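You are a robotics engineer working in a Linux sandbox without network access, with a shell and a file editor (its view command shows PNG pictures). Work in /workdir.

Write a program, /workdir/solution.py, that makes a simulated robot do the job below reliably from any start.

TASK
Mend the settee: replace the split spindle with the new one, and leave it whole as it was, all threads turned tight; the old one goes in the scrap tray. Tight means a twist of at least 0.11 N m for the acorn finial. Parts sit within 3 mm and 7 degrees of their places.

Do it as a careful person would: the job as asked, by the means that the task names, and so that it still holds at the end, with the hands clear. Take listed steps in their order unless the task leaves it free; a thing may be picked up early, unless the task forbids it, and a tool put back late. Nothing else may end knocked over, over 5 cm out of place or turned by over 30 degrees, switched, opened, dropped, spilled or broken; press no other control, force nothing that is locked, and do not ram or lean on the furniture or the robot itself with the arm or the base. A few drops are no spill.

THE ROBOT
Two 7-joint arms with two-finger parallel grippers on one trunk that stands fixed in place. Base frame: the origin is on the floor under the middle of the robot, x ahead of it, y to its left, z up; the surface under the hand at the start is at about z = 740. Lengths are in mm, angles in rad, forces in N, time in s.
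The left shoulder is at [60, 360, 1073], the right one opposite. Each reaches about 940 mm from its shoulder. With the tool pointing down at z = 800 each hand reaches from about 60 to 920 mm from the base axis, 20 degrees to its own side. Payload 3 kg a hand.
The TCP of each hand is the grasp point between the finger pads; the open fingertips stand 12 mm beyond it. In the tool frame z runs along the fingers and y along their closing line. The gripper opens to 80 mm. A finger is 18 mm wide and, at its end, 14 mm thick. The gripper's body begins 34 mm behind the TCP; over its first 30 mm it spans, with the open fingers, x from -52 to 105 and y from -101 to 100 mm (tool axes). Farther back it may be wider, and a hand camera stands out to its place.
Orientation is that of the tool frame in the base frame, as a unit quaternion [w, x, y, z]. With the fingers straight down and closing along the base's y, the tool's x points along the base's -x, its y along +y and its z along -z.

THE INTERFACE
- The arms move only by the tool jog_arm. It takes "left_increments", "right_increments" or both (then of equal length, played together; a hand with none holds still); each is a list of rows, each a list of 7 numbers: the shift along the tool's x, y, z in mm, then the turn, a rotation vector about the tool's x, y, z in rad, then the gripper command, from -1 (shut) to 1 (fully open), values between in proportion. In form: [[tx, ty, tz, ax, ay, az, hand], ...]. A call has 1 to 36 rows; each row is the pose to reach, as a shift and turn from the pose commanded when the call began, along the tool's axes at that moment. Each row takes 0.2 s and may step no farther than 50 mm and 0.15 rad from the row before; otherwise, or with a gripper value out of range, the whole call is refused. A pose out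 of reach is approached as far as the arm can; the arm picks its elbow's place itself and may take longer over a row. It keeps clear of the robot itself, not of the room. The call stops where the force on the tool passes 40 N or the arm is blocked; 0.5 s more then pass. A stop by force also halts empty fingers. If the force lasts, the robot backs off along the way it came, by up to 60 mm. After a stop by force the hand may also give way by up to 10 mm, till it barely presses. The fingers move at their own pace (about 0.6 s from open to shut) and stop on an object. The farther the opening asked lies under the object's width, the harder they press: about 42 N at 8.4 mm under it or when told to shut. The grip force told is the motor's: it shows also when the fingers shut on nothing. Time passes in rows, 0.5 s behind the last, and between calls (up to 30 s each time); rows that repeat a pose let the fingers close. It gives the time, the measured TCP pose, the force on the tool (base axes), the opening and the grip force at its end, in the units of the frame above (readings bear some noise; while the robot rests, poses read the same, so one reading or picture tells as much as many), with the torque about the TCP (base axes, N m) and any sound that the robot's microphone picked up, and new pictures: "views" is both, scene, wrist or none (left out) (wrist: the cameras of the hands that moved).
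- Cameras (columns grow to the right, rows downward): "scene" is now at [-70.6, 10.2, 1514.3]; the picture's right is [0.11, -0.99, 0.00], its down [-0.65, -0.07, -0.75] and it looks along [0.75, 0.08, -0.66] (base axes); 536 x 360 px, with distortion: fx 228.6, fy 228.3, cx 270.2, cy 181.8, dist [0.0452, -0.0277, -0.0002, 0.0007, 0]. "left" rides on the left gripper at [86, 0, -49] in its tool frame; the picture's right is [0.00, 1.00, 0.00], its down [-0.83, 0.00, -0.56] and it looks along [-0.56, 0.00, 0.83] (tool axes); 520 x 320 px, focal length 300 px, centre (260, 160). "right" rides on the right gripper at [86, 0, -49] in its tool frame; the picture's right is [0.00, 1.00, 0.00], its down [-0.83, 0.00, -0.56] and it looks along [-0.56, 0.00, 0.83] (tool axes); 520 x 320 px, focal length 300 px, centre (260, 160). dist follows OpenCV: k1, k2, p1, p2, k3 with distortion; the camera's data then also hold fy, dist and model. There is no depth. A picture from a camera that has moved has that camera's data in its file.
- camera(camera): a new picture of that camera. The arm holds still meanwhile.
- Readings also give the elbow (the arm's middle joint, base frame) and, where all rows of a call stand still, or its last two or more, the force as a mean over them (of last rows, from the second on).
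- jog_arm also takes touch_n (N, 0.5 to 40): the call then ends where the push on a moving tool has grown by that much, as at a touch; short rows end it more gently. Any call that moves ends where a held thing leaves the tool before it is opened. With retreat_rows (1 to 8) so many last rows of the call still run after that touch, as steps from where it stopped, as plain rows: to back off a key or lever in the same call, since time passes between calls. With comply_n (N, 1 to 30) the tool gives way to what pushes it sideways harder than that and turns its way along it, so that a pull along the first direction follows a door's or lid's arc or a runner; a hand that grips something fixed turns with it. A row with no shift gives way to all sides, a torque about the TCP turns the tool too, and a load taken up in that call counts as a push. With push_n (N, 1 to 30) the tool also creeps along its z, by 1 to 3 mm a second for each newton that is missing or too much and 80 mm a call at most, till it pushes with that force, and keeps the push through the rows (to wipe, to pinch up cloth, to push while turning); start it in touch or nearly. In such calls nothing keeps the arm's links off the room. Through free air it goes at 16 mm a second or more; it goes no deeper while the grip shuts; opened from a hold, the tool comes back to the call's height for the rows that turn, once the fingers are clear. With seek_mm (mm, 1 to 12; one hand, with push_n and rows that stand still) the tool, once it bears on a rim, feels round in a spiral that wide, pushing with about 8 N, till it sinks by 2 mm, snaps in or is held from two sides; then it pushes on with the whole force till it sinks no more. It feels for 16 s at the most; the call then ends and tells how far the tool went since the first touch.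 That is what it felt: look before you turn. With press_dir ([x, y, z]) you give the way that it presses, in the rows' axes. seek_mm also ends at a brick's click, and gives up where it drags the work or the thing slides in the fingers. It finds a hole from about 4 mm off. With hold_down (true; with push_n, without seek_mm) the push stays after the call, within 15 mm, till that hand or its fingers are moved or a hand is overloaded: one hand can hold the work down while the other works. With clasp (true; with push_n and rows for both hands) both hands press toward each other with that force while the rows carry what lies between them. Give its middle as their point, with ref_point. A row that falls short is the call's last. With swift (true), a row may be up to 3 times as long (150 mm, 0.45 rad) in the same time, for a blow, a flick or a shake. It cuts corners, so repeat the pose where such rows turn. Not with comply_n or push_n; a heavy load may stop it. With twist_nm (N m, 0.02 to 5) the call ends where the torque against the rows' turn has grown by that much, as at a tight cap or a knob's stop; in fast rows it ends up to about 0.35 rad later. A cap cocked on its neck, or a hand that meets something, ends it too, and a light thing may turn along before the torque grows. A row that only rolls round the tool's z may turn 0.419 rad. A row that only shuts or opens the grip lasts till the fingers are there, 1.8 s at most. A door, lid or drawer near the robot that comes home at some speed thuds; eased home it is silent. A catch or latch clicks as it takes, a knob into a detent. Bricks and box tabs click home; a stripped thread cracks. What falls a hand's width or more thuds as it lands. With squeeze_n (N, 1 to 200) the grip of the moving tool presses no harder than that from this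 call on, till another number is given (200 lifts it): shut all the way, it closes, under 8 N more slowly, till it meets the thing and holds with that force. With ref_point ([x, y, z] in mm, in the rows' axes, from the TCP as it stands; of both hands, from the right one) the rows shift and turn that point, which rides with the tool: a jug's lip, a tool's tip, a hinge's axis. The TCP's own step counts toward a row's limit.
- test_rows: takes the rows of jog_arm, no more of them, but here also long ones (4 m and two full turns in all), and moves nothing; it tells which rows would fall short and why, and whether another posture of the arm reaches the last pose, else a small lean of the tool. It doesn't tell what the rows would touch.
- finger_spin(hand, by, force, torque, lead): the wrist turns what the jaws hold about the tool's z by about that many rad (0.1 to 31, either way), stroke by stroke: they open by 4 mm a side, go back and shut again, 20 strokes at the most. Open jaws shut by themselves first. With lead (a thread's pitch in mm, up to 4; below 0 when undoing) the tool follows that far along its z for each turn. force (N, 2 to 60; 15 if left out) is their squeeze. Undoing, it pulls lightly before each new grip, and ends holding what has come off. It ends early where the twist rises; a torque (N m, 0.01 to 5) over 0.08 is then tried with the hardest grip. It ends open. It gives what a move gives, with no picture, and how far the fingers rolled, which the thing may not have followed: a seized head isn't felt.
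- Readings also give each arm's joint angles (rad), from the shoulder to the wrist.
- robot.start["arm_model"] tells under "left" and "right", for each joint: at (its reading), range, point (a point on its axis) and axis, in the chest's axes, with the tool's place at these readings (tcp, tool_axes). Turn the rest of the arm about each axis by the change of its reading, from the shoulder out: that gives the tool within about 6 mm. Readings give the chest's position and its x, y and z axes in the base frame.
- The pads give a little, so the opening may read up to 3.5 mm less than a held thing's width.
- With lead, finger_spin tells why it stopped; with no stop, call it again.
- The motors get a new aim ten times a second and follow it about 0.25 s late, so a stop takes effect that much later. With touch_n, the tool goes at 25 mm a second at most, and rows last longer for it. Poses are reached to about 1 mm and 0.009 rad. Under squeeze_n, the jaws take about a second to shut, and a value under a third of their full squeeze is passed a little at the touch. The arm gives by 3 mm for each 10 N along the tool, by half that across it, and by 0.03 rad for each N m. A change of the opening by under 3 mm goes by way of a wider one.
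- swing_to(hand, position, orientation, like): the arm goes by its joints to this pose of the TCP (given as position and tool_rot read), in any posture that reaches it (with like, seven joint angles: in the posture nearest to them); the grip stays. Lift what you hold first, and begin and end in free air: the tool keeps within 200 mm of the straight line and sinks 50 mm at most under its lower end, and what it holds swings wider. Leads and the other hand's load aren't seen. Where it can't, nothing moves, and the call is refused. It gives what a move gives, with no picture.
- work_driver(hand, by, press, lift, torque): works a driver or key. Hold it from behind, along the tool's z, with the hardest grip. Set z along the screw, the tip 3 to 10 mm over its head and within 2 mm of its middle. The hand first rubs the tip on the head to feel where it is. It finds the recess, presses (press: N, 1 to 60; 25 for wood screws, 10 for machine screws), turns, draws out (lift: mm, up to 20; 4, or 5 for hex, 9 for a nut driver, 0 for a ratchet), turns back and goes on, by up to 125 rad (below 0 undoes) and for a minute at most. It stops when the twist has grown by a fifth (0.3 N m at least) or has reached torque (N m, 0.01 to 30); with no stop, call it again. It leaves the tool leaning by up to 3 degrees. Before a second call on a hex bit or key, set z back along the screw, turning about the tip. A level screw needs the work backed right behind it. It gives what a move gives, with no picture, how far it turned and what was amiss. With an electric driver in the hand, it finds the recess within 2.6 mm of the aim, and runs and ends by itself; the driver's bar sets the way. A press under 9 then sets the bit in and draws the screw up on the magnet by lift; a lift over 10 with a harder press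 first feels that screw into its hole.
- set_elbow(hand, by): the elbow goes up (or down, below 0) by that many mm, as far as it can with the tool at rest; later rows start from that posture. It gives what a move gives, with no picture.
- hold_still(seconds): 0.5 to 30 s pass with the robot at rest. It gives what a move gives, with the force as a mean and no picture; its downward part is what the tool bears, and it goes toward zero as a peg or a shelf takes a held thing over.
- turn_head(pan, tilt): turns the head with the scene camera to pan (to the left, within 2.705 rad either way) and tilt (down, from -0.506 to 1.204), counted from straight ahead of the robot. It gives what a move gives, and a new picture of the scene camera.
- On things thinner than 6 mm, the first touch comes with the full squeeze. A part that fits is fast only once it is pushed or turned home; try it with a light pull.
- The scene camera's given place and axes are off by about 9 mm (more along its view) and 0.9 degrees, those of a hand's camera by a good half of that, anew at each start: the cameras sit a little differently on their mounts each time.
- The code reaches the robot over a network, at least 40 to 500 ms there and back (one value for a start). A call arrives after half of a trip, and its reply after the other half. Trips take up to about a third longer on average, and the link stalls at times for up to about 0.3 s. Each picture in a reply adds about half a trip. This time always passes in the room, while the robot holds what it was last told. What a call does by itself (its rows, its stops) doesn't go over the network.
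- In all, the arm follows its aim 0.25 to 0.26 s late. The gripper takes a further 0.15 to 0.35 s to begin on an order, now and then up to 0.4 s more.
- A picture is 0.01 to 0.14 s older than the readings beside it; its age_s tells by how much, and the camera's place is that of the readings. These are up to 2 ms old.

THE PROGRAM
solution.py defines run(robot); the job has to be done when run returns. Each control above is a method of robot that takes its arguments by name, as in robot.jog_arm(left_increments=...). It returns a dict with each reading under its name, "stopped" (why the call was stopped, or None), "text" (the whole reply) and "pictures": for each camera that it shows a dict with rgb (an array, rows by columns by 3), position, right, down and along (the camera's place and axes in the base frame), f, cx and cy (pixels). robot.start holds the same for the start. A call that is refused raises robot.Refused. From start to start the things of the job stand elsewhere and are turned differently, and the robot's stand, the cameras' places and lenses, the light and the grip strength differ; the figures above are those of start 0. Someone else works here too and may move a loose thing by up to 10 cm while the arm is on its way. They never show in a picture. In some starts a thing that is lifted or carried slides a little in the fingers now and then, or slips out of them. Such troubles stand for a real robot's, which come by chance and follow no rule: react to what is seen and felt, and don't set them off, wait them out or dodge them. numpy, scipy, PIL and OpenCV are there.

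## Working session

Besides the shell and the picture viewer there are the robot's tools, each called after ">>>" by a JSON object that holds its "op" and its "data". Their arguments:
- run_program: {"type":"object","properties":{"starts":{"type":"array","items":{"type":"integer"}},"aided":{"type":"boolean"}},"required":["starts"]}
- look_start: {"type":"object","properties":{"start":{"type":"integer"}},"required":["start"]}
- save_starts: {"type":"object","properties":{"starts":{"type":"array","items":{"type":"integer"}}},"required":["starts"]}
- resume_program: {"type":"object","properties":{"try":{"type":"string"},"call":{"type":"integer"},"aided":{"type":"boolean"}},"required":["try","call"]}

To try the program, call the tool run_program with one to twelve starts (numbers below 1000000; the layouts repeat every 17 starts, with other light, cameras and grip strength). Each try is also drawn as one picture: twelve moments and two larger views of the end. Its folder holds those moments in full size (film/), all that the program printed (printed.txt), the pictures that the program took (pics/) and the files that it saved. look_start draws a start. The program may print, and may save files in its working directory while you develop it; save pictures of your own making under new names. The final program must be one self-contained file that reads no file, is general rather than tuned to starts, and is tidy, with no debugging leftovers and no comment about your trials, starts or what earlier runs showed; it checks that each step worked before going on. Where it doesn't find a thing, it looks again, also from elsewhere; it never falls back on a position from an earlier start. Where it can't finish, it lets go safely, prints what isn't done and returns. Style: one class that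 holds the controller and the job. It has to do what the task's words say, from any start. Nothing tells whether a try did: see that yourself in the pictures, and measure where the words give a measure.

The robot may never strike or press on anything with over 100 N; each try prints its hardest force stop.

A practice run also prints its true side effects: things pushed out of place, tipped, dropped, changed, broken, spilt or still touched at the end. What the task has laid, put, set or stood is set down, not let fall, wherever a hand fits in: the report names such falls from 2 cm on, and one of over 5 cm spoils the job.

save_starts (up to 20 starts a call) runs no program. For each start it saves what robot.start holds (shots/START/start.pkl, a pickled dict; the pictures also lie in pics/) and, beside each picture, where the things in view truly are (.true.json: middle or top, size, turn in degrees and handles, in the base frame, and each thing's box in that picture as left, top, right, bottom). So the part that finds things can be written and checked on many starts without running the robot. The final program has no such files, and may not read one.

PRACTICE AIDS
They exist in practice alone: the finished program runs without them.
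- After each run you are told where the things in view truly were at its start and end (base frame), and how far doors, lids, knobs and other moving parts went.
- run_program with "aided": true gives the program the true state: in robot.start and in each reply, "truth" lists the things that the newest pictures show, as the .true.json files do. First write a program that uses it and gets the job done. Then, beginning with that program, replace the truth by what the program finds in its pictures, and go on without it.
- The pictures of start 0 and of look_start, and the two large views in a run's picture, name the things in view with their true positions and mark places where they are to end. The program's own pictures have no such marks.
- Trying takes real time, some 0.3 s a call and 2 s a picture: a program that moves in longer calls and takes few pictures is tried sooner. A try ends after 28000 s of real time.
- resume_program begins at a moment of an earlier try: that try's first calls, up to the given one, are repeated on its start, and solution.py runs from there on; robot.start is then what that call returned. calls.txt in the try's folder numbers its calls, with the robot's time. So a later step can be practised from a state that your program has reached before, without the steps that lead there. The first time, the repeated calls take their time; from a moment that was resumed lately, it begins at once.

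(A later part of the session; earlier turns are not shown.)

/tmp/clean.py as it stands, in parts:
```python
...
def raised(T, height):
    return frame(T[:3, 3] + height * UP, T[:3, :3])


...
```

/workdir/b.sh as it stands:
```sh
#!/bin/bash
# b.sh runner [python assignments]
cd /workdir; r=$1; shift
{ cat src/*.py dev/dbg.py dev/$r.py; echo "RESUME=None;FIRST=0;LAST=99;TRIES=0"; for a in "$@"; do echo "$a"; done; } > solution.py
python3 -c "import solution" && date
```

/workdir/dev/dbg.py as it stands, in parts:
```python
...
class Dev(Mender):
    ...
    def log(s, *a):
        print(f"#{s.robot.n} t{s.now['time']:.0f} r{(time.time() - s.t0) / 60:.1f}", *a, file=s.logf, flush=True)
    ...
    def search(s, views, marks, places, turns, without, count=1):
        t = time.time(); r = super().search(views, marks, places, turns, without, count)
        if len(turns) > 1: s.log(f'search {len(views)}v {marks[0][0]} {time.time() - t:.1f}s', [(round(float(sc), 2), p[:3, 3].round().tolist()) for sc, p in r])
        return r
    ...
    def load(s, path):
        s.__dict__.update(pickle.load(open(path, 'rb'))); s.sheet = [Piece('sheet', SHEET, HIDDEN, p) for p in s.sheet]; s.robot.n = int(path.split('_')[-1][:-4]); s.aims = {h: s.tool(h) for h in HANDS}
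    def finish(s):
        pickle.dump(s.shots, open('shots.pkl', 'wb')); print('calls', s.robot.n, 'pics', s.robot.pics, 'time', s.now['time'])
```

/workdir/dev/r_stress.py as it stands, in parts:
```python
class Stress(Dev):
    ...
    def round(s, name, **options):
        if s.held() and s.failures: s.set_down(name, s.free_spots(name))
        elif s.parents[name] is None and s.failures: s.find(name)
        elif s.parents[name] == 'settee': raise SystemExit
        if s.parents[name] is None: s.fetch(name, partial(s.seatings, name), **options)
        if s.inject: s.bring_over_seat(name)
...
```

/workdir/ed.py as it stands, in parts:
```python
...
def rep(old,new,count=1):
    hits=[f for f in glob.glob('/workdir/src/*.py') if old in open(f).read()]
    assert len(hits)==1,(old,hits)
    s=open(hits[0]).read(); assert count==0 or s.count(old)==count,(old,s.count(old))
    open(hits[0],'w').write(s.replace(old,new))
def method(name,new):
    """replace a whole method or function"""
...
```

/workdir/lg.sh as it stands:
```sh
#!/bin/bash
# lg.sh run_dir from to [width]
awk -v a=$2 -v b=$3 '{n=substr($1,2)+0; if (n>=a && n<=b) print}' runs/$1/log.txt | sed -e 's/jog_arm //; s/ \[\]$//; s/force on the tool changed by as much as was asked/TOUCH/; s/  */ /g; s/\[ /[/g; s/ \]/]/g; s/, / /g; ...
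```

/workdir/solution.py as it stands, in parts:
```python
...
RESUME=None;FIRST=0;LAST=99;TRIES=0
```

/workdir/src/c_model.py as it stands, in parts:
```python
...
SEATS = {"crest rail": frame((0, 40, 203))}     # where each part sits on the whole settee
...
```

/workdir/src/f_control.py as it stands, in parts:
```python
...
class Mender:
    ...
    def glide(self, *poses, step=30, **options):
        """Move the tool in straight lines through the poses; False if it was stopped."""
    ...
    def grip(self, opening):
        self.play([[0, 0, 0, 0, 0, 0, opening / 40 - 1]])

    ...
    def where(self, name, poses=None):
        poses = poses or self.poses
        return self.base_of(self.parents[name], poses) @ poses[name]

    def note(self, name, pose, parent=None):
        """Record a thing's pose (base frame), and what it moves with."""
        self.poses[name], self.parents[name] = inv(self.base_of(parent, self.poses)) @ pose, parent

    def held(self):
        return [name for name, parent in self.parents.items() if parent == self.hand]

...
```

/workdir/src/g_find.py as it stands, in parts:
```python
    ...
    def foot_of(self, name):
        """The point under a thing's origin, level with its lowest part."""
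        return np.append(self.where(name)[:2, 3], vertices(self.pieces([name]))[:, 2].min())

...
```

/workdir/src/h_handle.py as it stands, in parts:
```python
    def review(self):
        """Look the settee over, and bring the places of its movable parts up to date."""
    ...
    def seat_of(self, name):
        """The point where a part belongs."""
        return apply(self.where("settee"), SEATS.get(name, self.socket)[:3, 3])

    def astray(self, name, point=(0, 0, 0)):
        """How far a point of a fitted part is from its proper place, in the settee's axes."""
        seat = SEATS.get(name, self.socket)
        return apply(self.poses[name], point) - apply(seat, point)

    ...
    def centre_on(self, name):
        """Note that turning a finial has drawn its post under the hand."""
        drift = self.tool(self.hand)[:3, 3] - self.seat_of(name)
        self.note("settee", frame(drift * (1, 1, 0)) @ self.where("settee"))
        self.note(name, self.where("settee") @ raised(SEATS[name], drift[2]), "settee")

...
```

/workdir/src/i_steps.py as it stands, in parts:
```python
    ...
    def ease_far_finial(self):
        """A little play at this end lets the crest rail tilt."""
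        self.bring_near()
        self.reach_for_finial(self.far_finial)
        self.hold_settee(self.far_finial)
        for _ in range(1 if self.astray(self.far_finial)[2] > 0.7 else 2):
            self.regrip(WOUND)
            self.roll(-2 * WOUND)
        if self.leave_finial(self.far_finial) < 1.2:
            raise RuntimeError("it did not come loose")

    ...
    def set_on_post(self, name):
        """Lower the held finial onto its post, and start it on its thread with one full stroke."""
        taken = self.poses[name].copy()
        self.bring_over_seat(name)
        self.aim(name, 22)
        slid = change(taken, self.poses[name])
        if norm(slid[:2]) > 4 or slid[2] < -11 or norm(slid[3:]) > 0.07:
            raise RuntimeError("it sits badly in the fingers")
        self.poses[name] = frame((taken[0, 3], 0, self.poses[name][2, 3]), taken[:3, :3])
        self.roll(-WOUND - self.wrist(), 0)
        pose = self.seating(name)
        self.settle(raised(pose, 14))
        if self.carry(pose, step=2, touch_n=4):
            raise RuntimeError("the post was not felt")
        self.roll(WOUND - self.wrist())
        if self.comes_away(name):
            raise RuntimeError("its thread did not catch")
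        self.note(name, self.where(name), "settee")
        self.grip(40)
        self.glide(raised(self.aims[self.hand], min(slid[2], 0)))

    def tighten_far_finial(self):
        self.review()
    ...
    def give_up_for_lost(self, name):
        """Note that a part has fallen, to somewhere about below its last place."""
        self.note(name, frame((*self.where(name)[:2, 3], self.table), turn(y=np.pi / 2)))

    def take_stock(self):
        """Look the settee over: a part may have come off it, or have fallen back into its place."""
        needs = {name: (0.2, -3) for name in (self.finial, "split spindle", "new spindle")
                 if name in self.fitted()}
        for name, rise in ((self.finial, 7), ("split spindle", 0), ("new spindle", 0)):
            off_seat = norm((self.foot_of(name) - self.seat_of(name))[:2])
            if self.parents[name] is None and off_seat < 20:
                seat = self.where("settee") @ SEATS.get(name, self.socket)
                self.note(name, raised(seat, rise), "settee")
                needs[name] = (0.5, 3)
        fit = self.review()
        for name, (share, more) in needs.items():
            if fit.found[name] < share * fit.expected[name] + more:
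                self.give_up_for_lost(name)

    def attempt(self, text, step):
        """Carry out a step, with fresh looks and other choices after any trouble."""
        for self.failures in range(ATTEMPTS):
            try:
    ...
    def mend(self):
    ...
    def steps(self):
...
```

View /workdir/runs/039_start103/film.png

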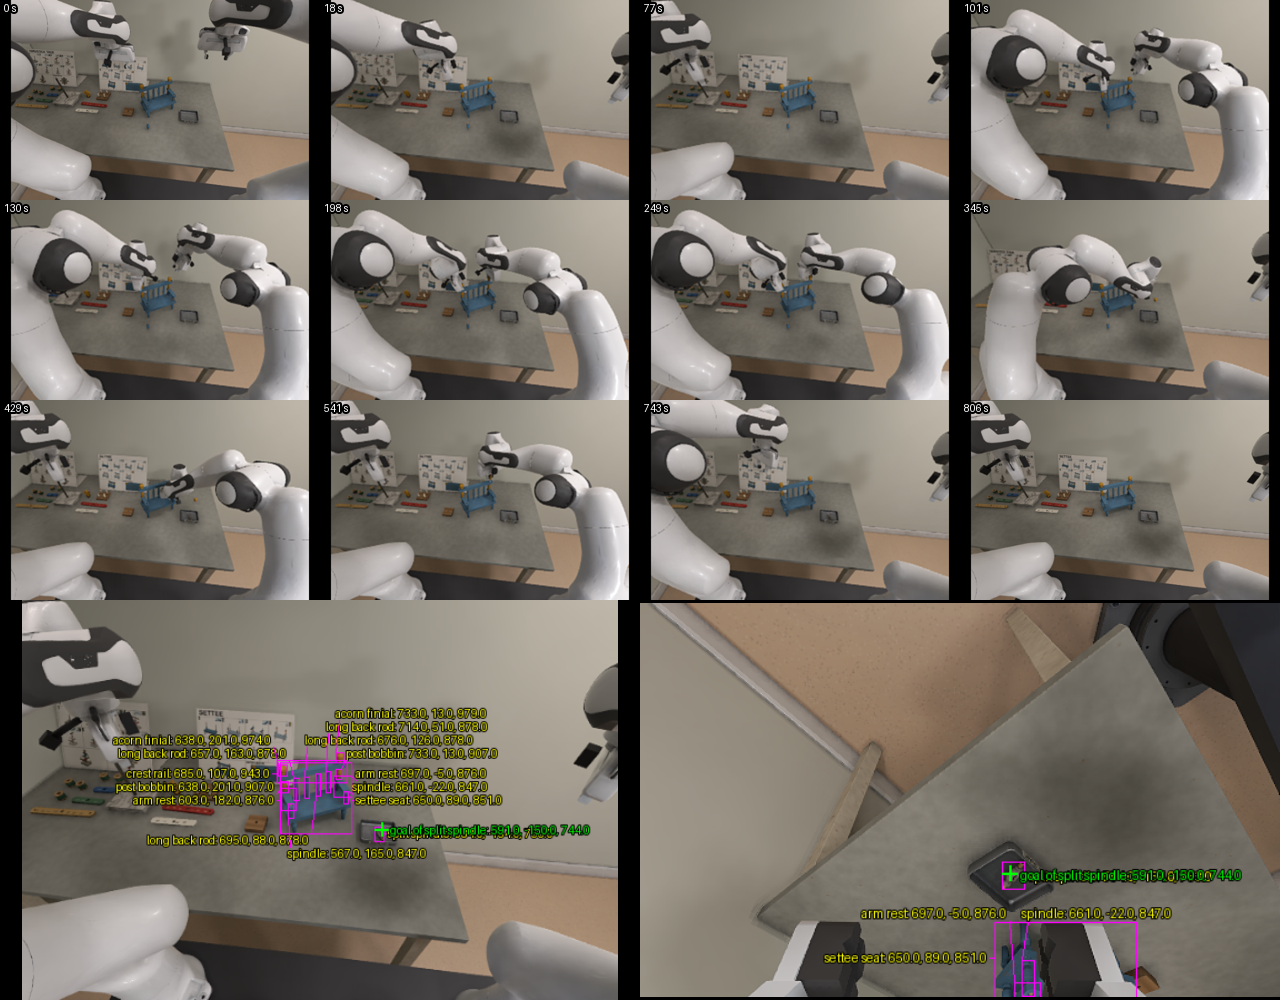

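```bash
cd /workdir; python3 - <<'E'
import re,glob
for f in sorted(glob.glob('runs/03[349]_start*/log.txt')):
    L=open(f).read().split('\n')
    a=[i for i,l in enumerate(L) if 'press the crest rail down state' in l]
    if not a: continue
    L=L[a[0]:]; k=[i for i,l in enumerate(L) if 'hold_still' in l]
    if not k: continue
    g=lambda l:[float(x) for x in re.findall(r'-?\d+\.\d*',l.split('| settee')[-1])[:7]]
    pre=[l for l in L[:k[0]] if 'refit 1v' in l and '| settee' in l][-1]; post=[l for l in L[k[0]:] if 'refit 1v' in l][0]
    p,q=g(pre),g(post); print(f[5:16], 'dxy',round(q[0]-p[0],1),round(q[1]-p[1],1),'da',round(q[5]-p[5],1),'m',re.search(r'settee (\S+)',post).group(1), end=' | ')
print()
E
for r in 94 95; do n=$(grep -m1 "TROUBLE:" runs/039_start$r/log.txt | sed 's/^#\([0-9]*\).*/\1/'); ./lg.sh 039_start$r $((n-28)) $((n+28)) 230 | grep -v "route"; echo; done
```

```text
033_start69 dxy -0.5 1.2 da -0.7 m 0.94 | 033_start70 dxy 0.9 0.9 da -1.0 m 0.97 | 033_start71 dxy 1.7 1.6 da -1.1 m 0.96 | 033_start72 dxy 1.4 3.3 da -1.5 m 0.97 | 033_start73 dxy 1.3 1.2 da -1.3 m 0.97 | 033_start74 dxy 1.0 0.4 da -1.1 m 0.96 | 033_start75 dxy 1.2 0.3 da 0.5 m 0.96 | 033_start76 dxy 0.7 0.1 da -0.7 m 0.94 | 033_start77 dxy 1.7 0.0 da -0.2 m 0.91 | 033_start78 dxy 1.6 0.5 da -2.8 m 0.96 | 033_start79 dxy 2.2 -1.8 da -0.4 m 0.97 | 033_start80 dxy 2.7 1.3 da -2.1 m 0.96 | 034_start82 dxy 1.8 -0.8 da -0.3 m 0.97 | 034_start83 dxy 1.4 -3.4 da -0.7 m 0.97 | 034_start85 dxy 3.8 -2.0 da -0.5 m 0.97 | 034_start86 dxy 1.7 0.4 da -0.4 m 0.94 | 034_start87 dxy 0.6 3.2 da 0.3 m 0.92 | 034_start88 dxy 0.4 -0.4 da -0.1 m 0.97 | 034_start89 dxy 0.1 1.4 da -0.2 m 0.95 | 034_start90 dxy 1.1 -0.1 da -0.1 m 0.95 | 034_start91 dxy 1.4 -2.3 da -0.2 m 0.96 | 034_start92 dxy 1.1 -1.2 da -1.2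 m 0.95 | 039_start10 dxy 2.2 -0.6 da 0.6 m 0.96 | 039_start10 dxy 3.3 -1.0 da -0.9 m 0.98 | 039_start10 dxy 2.1 -1.5 da 0.2 m 0.97 | 039_start10 dxy 5.1 5.8 da -3.3 m 0.39 | 039_start10 dxy -0.1 -1.0 da -0.5 m 0.97 | 039_start93 dxy 1.1 -0.3 da -0.3 m 0.93 | 039_start94 dxy 0.7 -2.2 da -0.7 m 0.97 | 039_start95 dxy 2.7 0.1 da -0.9 m 0.96 | 039_start96 dxy 0.5 -3.3 da -0.9 m 0.91 | 039_start97 dxy 2.1 0.7 da -1.0 m 0.96 | 039_start98 dxy -0.1 -0.9 da -0.4 m 0.96 | 039_start99 dxy 0.8 -0.4 da 0.0 m 0.95 | 
#120 t263 r9.5 right [599.9 -448.1 771.3] F [0.4 0.5 0.1] T [0.0 -0.02 -0.01] op 26.8 w-0.15 
#121 t266 r9.5 right [599.4 -448.5 759.6] F [-0.2 0.1 1.2] T [0.0 0.02 -0.01] op 26.8 w-0.15 row 8 (right TOUCH
#129 t275 r9.6 search_part 3v right finial 1.7s [(0.74 array([605. -448. 752.])) (0.5 array([584. -442. 775.]))]
#129 t275 r9.6 refit 3v 0.3s settee 0.57 | right finial [601.6 -448.1 754.8] r[30.9 132.3 -12.7] m0.52/157
#129 t275 r9.6 refit 3v 0.3s settee 0.57 | right finial [607.7 -451.3 753.2] r[20. 88.4 -20.] m0.30/162
#129 t275 r9.6 refit 3v 0.3s settee 0.57 | right finial [601.8 -448.2 754.6] r[-5.7 135.1 2.3] m0.48/152
#129 t275 r9.6 refit 3v 0.3s settee 0.57 | right finial [600.5 -447.9 758.2] m0.97/148
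#129 t275 r9.6 ===== take the near finial off state saved
#131 t280 r9.7 refit 1v 0.3s settee 0.98 | settee [609.7 -59.5 739.2] r[0. 0. -80.2] m0.98/326
#133 t284 r9.7 refit 2v 0.7s settee 0.98 | settee [609.4 -59.5 739.2] r[0. 0. -80.2] m0.98/588 | crest rail d[0. 0. 0.2] r[-0. -0. 0.] m0.94/220 | right bobbin d[0. 0. 0.5] m0.93/81 | right arm rest d[0.2 0.1 0.4] r[0.2 -0.2 -0.2]
#136 t291 r9.8 refit 1v 0.4s settee 0.97 | settee [609.1 -59.4 739.2] r[0. 0. -80.1] m0.97/350 | right arm rest d[0.1 0.2 -0.4] r[-0.4 -0.5 -0.1] m0.95/96
#141 t297 r9.8 right [592.3 -169.1 881.7] F [-0.5 0.1 -0.7] T [-0.01 -0.02 0.0] op 43.7 w1.00 
#146 t301 r9.9 right [592.4 -168.8 882.9] F [0.1 0.1 2.2] T [0.05 -0.02 -0.01] op 25.2 w1.00 
#147 t305 r10.0 right [598.7 -189.1 896.3] F [-0.2 -0.4 -0.3] T [0.03 -0.02 -0.02] op 0.0 w0.65 row 17 (right held thing left the tool
#147 t305 r10.0 TROUBLE: RuntimeError('the right arm rest slipped out of the fingers') ['swing_arm_rest_out' 'swing_arm_rest' 'carry' 'check_hold']
#147 t305 r10.0 ===== TROUBLE state saved
#149 t310 r10.1 right [595.7 -189.8 956.8] F [-0.4 -0.9 0.2] T [-0.02 0.0 0.0] op 35.8 w0.64 
#151 t311 r10.1 refit 1v 0.3s settee 0.75 | settee [608.9 -59.4 739.2] r[0. 0. -80.] m0.96/325
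#153 t315 r10.1 refit 2v 0.7s settee 0.96 | settee [609.2 -59.3 739.2] r[0. 0. -80.] m0.98/801 | crest rail d[-0. 0. 5.6] r[-0. -2.9 0.] m0.87/184 | right bobbin d[0. 0. -0.4] m0.88/81 | right arm rest d[-0.1 -0.6 4.] r[2.6 -0. 13
#155 t319 r10.2 refit 1v 0.4s settee 0.94 | settee [609.1 -59.6 739.2] r[0. 0. -80.] m0.97/341
#157 t323 r10.2 refit 2v 0.8s settee 0.96 | settee [609.1 -59.5 739.2] r[0. 0. -80.1] m0.97/805 | crest rail d[-0. 0. 5.8] r[-0. -2.9 0.] m0.89/194 | right bobbin d[0. 0. -0.4] m0.86/87 | right arm rest d[0.1 -0.4 0.3] r[0.2 -0.7 
#160 t328 r10.3 refit 1v 0.5s settee 0.94 | settee [609. -59.3 739.2] r[0. 0. -80.] m0.94/296 | right arm rest d[0.2 -0.2 -0.3] r[-0. -0.7 12.9] m0.91/95
#164 t333 r10.3 right [585.0 -191.1 882.5] F [0.0 0.8 0.5] T [0.0 0.03 0.03] op 44.1 w0.70 
#167 t336 r10.4 right [585.5 -189.7 882.9] F [-1.1 1.5 1.7] T [0.02 -0.01 0.14] op 25.2 w0.70 
#168 t343 r10.7 right [624.7 -233.6 886.0] F [-0.2 -1.2 0.0] T [0.03 -0.01 -0.12] op 25.1 w-0.13 
#169 t344 r10.8 right [625.4 -233.8 882.8] F [0.8 -0.8 1.7] T [0.13 -0.09 -0.04] op 25.1 w-0.14 
#173 t349 r10.8 refit 1v 0.4s settee 0.78 | settee [613.9 -62.2 739.2] r[0. 0. -77.4] m0.95/361
#175 t353 r10.9 refit 2v 1.2s settee 0.98 | settee [613.6 -62.1 739.2] r[0. 0. -77.5] m0.98/768 | crest rail d[0.2 0. 0.] r[0. -0.1 0.] m0.96/217 | right bobbin d[0. 0. 0.3] m0.90/84 | right arm rest d[0.1 -0.2 0.2] r[-0.5 0.3 43.
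#175 t353 r10.9 ===== swing the arm rest aside state saved

#55 t122 r3.6 refit 1v 0.9s settee 0.90 | settee [681.5 -74.8 738.1] r[-0. -0. -102.3] m0.87/336
#57 t126 r3.7 refit 2v 1.5s settee 0.90 | settee [681.3 -74.9 738.1] r[-0. -0. -102.3] m0.87/623 | crest rail d[0. 0. 0.1] r[0. 0.1 -0.] m0.96/240 | right bobbin d[0. 0. -0.] r[0. 0. -0.] m0.91/88 | right arm rest d[0.1 0.2 0.3] r
#61 t134 r3.8 refit 1v 0.6s settee 0.97 | settee [681.3 -74.4 738.1] r[-0. -0. -102.3] m0.97/212
#66 t141 r3.8 left [743.1 19.0 973.0] F [0.4 -0.6 -0.2] T [0.01 0.01 -0.01] op 47.9 w0.71 
#69 t145 r3.9 refit 1v 1.2s settee 0.97 | settee [680.7 -76. 738.1] r[-0. -0. -102.3] m0.93/71
#72 t150 r3.9 right [697.2 -187.6 972.6] F [-0.2 0.5 0.7] T [0.01 0.01 0.02] op 48.0 w-0.76 
#74 t154 r4.0 left [742.6 19.2 972.2] F [-0.6 -0.4 1.2] T [0.02 0.0 0.0] op 27.2 w2.46 
#75 t158 r4.3 left [743.2 19.1 973.3] F [0.1 1.8 0.3] T [-0.05 -0.02 0.01] op 27.2 w-2.40 
#78 t164 r4.4 right [689.6 -226.6 1054.3] F [0.1 -0.6 0.3] T [-0.05 -0.01 0.03] op 47.6 w-0.74 
#82 t171 r4.5 refit 1v 0.3s settee 0.99 | settee [681.3 -75.5 738.1] r[-0. -0. -102.] m0.98/303
#82 t171 r4.5 refit 1v 0.3s settee 0.99 | left finial d[0. 0. 1.1] m0.85/54
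#82 t171 r4.5 TROUBLE: RuntimeError('it did not come loose') ['ease_far_finial']
#82 t171 r4.5 ===== TROUBLE state saved
#84 t176 r4.5 left [602.3 16.8 1114.7] F [0.5 -0.8 0.3] T [0.04 0.0 -0.02] op 48.2 w-1.25 
#86 t178 r4.5 refit 1v 0.3s settee 0.93 | settee [681.2 -75.5 738.1] r[-0. -0. -102.1] m0.91/326
#88 t181 r4.6 refit 2v 0.8s settee 0.92 | settee [681.4 -75.3 738.1] r[-0. -0. -102.2] m0.90/850 | crest rail d[0. 0. 0.2] r[0. 0.1 -0.] m0.97/244 | right bobbin d[0. 0. 0.6] r[0. 0. -0.] m0.91/81 | right arm rest d[0.1 0. 0.7] r[
#91 t186 r4.6 refit 1v 0.2s settee 0.86 | settee [680.1 -75.8 738.1] r[-0. -0. -102.1] m0.92/66
#93 t189 r4.6 left [740.4 18.0 973.6] F [1.2 0.6 0.5] T [0.03 -0.01 0.02] op 48.2 w-1.65 
#96 t193 r4.7 refit 1v 0.5s settee 0.94 | settee [680.8 -76.6 738.1] r[-0. -0. -102.2] m0.94/72
#98 t197 r4.7 right [697.6 -187.9 971.7] F [0.0 0.1 0.6] T [-0.03 -0.05 -0.04] op 47.6 w-0.76 
#100 t202 r4.8 left [741.9 18.5 973.8] F [1.3 0.1 1.0] T [0.0 0.04 0.03] op 27.1 w2.35 
#101 t206 r5.2 left [741.9 18.6 975.2] F [0.4 0.8 -0.4] T [0.05 0.07 0.01] op 27.0 w-2.49 
#104 t214 r5.3 right [687.9 -226.2 1054.3] F [0.5 0.1 -0.1] T [0.01 0.0 0.0] op 47.6 w-0.73 
#108 t221 r5.4 refit 1v 0.4s settee 0.98 | settee [680.5 -76.1 738.1] r[-0. -0. -101.5] m0.98/304
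#108 t221 r5.4 refit 1v 0.3s settee 0.98 | left finial d[0. -0. 2.2] m0.85/54
#108 t221 r5.4 ===== ease the far finial state saved
```

```bash
cd /workdir; cp -r src old/src_039; cat > e44.py <<'E'
from ed import *
rep('''        self.note(name, self.where(name), "settee")
        self.grip(40)
        self.glide(raised(self.aims[self.hand], min(slid[2], 0)))
''', '''        self.grip(40)
        self.glide(raised(self.aims[self.hand], min(slid[2], 0)))
        self.centre_on(name)
''')
method('take_stock', '''
    def take_stock(self):
        """Look the settee over: a part may have come off it, or have fallen back into its place."""
        needs = {}
        for name, rise in ((self.finial, 7), ("split spindle", 0), ("new spindle", 0)):
            off_seat = norm((self.foot_of(name) - self.seat_of(name))[:2])
            if self.parents[name] == "settee":
                needs[name], rise = (0.2, -3), self.astray(name)[2]
            elif self.parents[name] is None and off_seat < 20:
                needs[name] = (0.5, 3)
            if name in needs:
                seat = self.where("settee") @ SEATS.get(name, self.socket)
                self.note(name, raised(seat, rise), "settee")
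        fit = self.review()
        for name, (share, more) in needs.items():
            if fit.found[name] < share * fit.expected[name] + more:
                self.give_up_for_lost(name)
''')
rep("range(1 if self.astray(self.far_finial)[2] > 0.7 else 2)", "range(1 if self.failures and self.astray(self.far_finial)[2] > 0.7 else 2)")
E
python3 e44.py; awk 'length>100' src/*.py
cat > dev/r_retry.py <<'E'
def run(robot):
    m = Dev(robot)
    try:
        m.load(RESUME); steps = m.steps()[FIRST:LAST]; text, step = steps[0]
        def first():
            if not m.failures: raise RuntimeError('x')
            step()
        steps[0] = (text, first); m.steps = lambda: steps; m.mend()
    except Exception: print(traceback.format_exc()[-900:]); m.log(traceback.format_exc()[-300:])
    m.finish()
E
ls runs/039_start103/state_29*; sed -n 288,296p runs/039_start103/calls.txt | cut -c1-150; ./b.sh r_retry "RESUME='/workdir/runs/039_start103/state_292.pkl'" FIRST=8
```

```text
runs/039_start103/state_292.pkl
288 562.9 s jog_arm
289 563.8 s jog_arm
290 564.8 s jog_arm
291 567.0 s swing_to
292 567.2 s camera
293 568.8 s jog_arm
294 573.1 s jog_arm
295 575.1 s swing_to
296 576.4 s jog_arm
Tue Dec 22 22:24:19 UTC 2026
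```

>>> {"op": "resume_program", "data": {"try": "039_start103", "call": 292}}

```text
start 103: the program ran to its end; ended at 762 s after 90 calls; force stops 0; side effects: none; picture: runs/040_start103/film.png
truly, at the start (base frame, mm): settee seat middle [646.0, 84.0, 851.0], turned -58.0 degrees; long back rod middle [646.0, 159.0, 878.0], turned -58.0 degrees; long back rod middle [668.0, 123.0, 878.0], turned -58.0 degrees; long back rod middle [691.0, 88.0, 878.0], turned -58.0 degrees; long back rod middle [713.0, 52.0, 878.0], turned -58.0 degrees; spindle middle [556.0, 151.0, 847.0], turned -58.0 degrees; spindle middle [453.0, 132.0, 774.0], turned -48.0 degrees; arm rest middle [590.0, 173.0, 876.0], turned -58.0 degrees; post bobbin middle [623.0, 194.0, 907.0], turned -58.0 degrees; arm rest middle [702.0, -5.0, 876.0], turned -58.0 degrees; post bobbin middle [736.0, 17.0, 907.0], turned -58.0 degrees; crest rail middle [679.0, 105.0, 943.0], turned -58.0 degrees; acorn finial middle [623.0, 194.0, 972.0], turned -58.0 degrees; acorn finial middle [736.0, 17.0, 972.0], turned -58.0 degrees; split spindle middle [668.0, -26.0, 847.0], turned -58.0 degrees; doll scrap tray top [590.0, -150.0, 744.0], turned -90.0 degrees
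truly, at the end (base frame, mm): settee seat middle [648.0, 87.0, 851.0], turned -65.0 degrees; long back rod middle [657.0, 161.0, 878.0], turned -65.0 degrees; long back rod middle [675.0, 123.0, 878.0], turned -64.0 degrees; long back rod middle [693.0, 85.0, 878.0], turned -65.0 degrees; long back rod middle [711.0, 47.0, 878.0], turned -64.0 degrees; spindle middle [567.0, 165.0, 847.0], turned -65.0 degrees; spindle middle [657.0, -24.0, 847.0], turned 99.0 degrees; arm rest middle [603.0, 182.0, 876.0], turned -64.0 degrees; post bobbin middle [639.0, 199.0, 907.0], turned -69.0 degrees; arm rest middle [693.0, -7.0, 876.0], turned -65.0 degrees; post bobbin middle [729.0, 10.0, 907.0], turned -57.0 degrees; crest rail middle [684.0, 104.0, 943.0], turned -65.0 degrees; acorn finial middle [639.0, 199.0, 972.0], turned -62.0 degrees; acorn finial middle [729.0, 10.0, 972.0], turned 138.0 degrees; split spindle middle [584.0, -154.0, 753.0], turned 113.0 degrees; doll scrap tray top [591.0, -150.0, 744.0], turned -90.0 degrees
Trying to screw the near finial on: x
The settee is mended.
calls 382 pics 12 time 762.0
```

```bash
cd /workdir; cat > dev/r_fault.py <<'E'
class Fault(Dev):
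    on = False
    def maybe(s, tag, p):
        if s.on and s.failures < 2 and s.rng.random() < p * RATE:
            s.log('INJECT fault', tag, s.hand, s.held(), s.holder); raise RuntimeError('x ' + tag)
    def refit(s, views, spreads, *a, **k):
        f = super().refit(views, spreads, *a, **k)
        if sys._getframe(1).f_code.co_name == 'reach_for': s.maybe('reach_for ' + str(list(spreads)), 0.10)
        return f
    def take(s, name, *w):
        s.grip(0); s.maybe('take ' + name, 0.10); super().take(name, *w)
    def regrip(s, w): super().regrip(w); s.maybe('regrip', 0.025)
    def settle(s, p): super().settle(p); s.maybe('settle', 0.04)
    def go(s, g): s.maybe('go', 0.015); super().go(g)
    def aim(s, n, h): super().aim(n, h); s.maybe('aim ' + n, 0.10)
    def leave_finial(s, n): r = super().leave_finial(n); s.maybe('leave ' + n, 0.12); return r
    def review(s): r = super().review(); s.maybe('review', 0.05); return r
    def carry(s, *p, **o): r = super().carry(*p, **o); s.maybe('carry ' + str(s.held()), 0.08); return r
    def comes_away(s, n): r = super().comes_away(n); s.maybe('comes_away ' + n + str(r), 0.08); return r
    def withdraw(s):
        on, s.on = s.on, False
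        try: super().withdraw()
        finally: s.on = on
RATE = 1; SALT = 0
def run(robot):
    m = Fault(robot); p = robot.start['pictures']['scene']['position']
    m.rng = np.random.default_rng(int(abs(p[0]) * 1000 + abs(p[1]) * 100) + SALT); m.on = True
    try: m.mend()
    except Exception: print(traceback.format_exc()[-900:]); m.log(traceback.format_exc()[-300:])
    m.finish()
E
./b.sh r_fault RATE=1.2
```

```text
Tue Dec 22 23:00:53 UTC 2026
```

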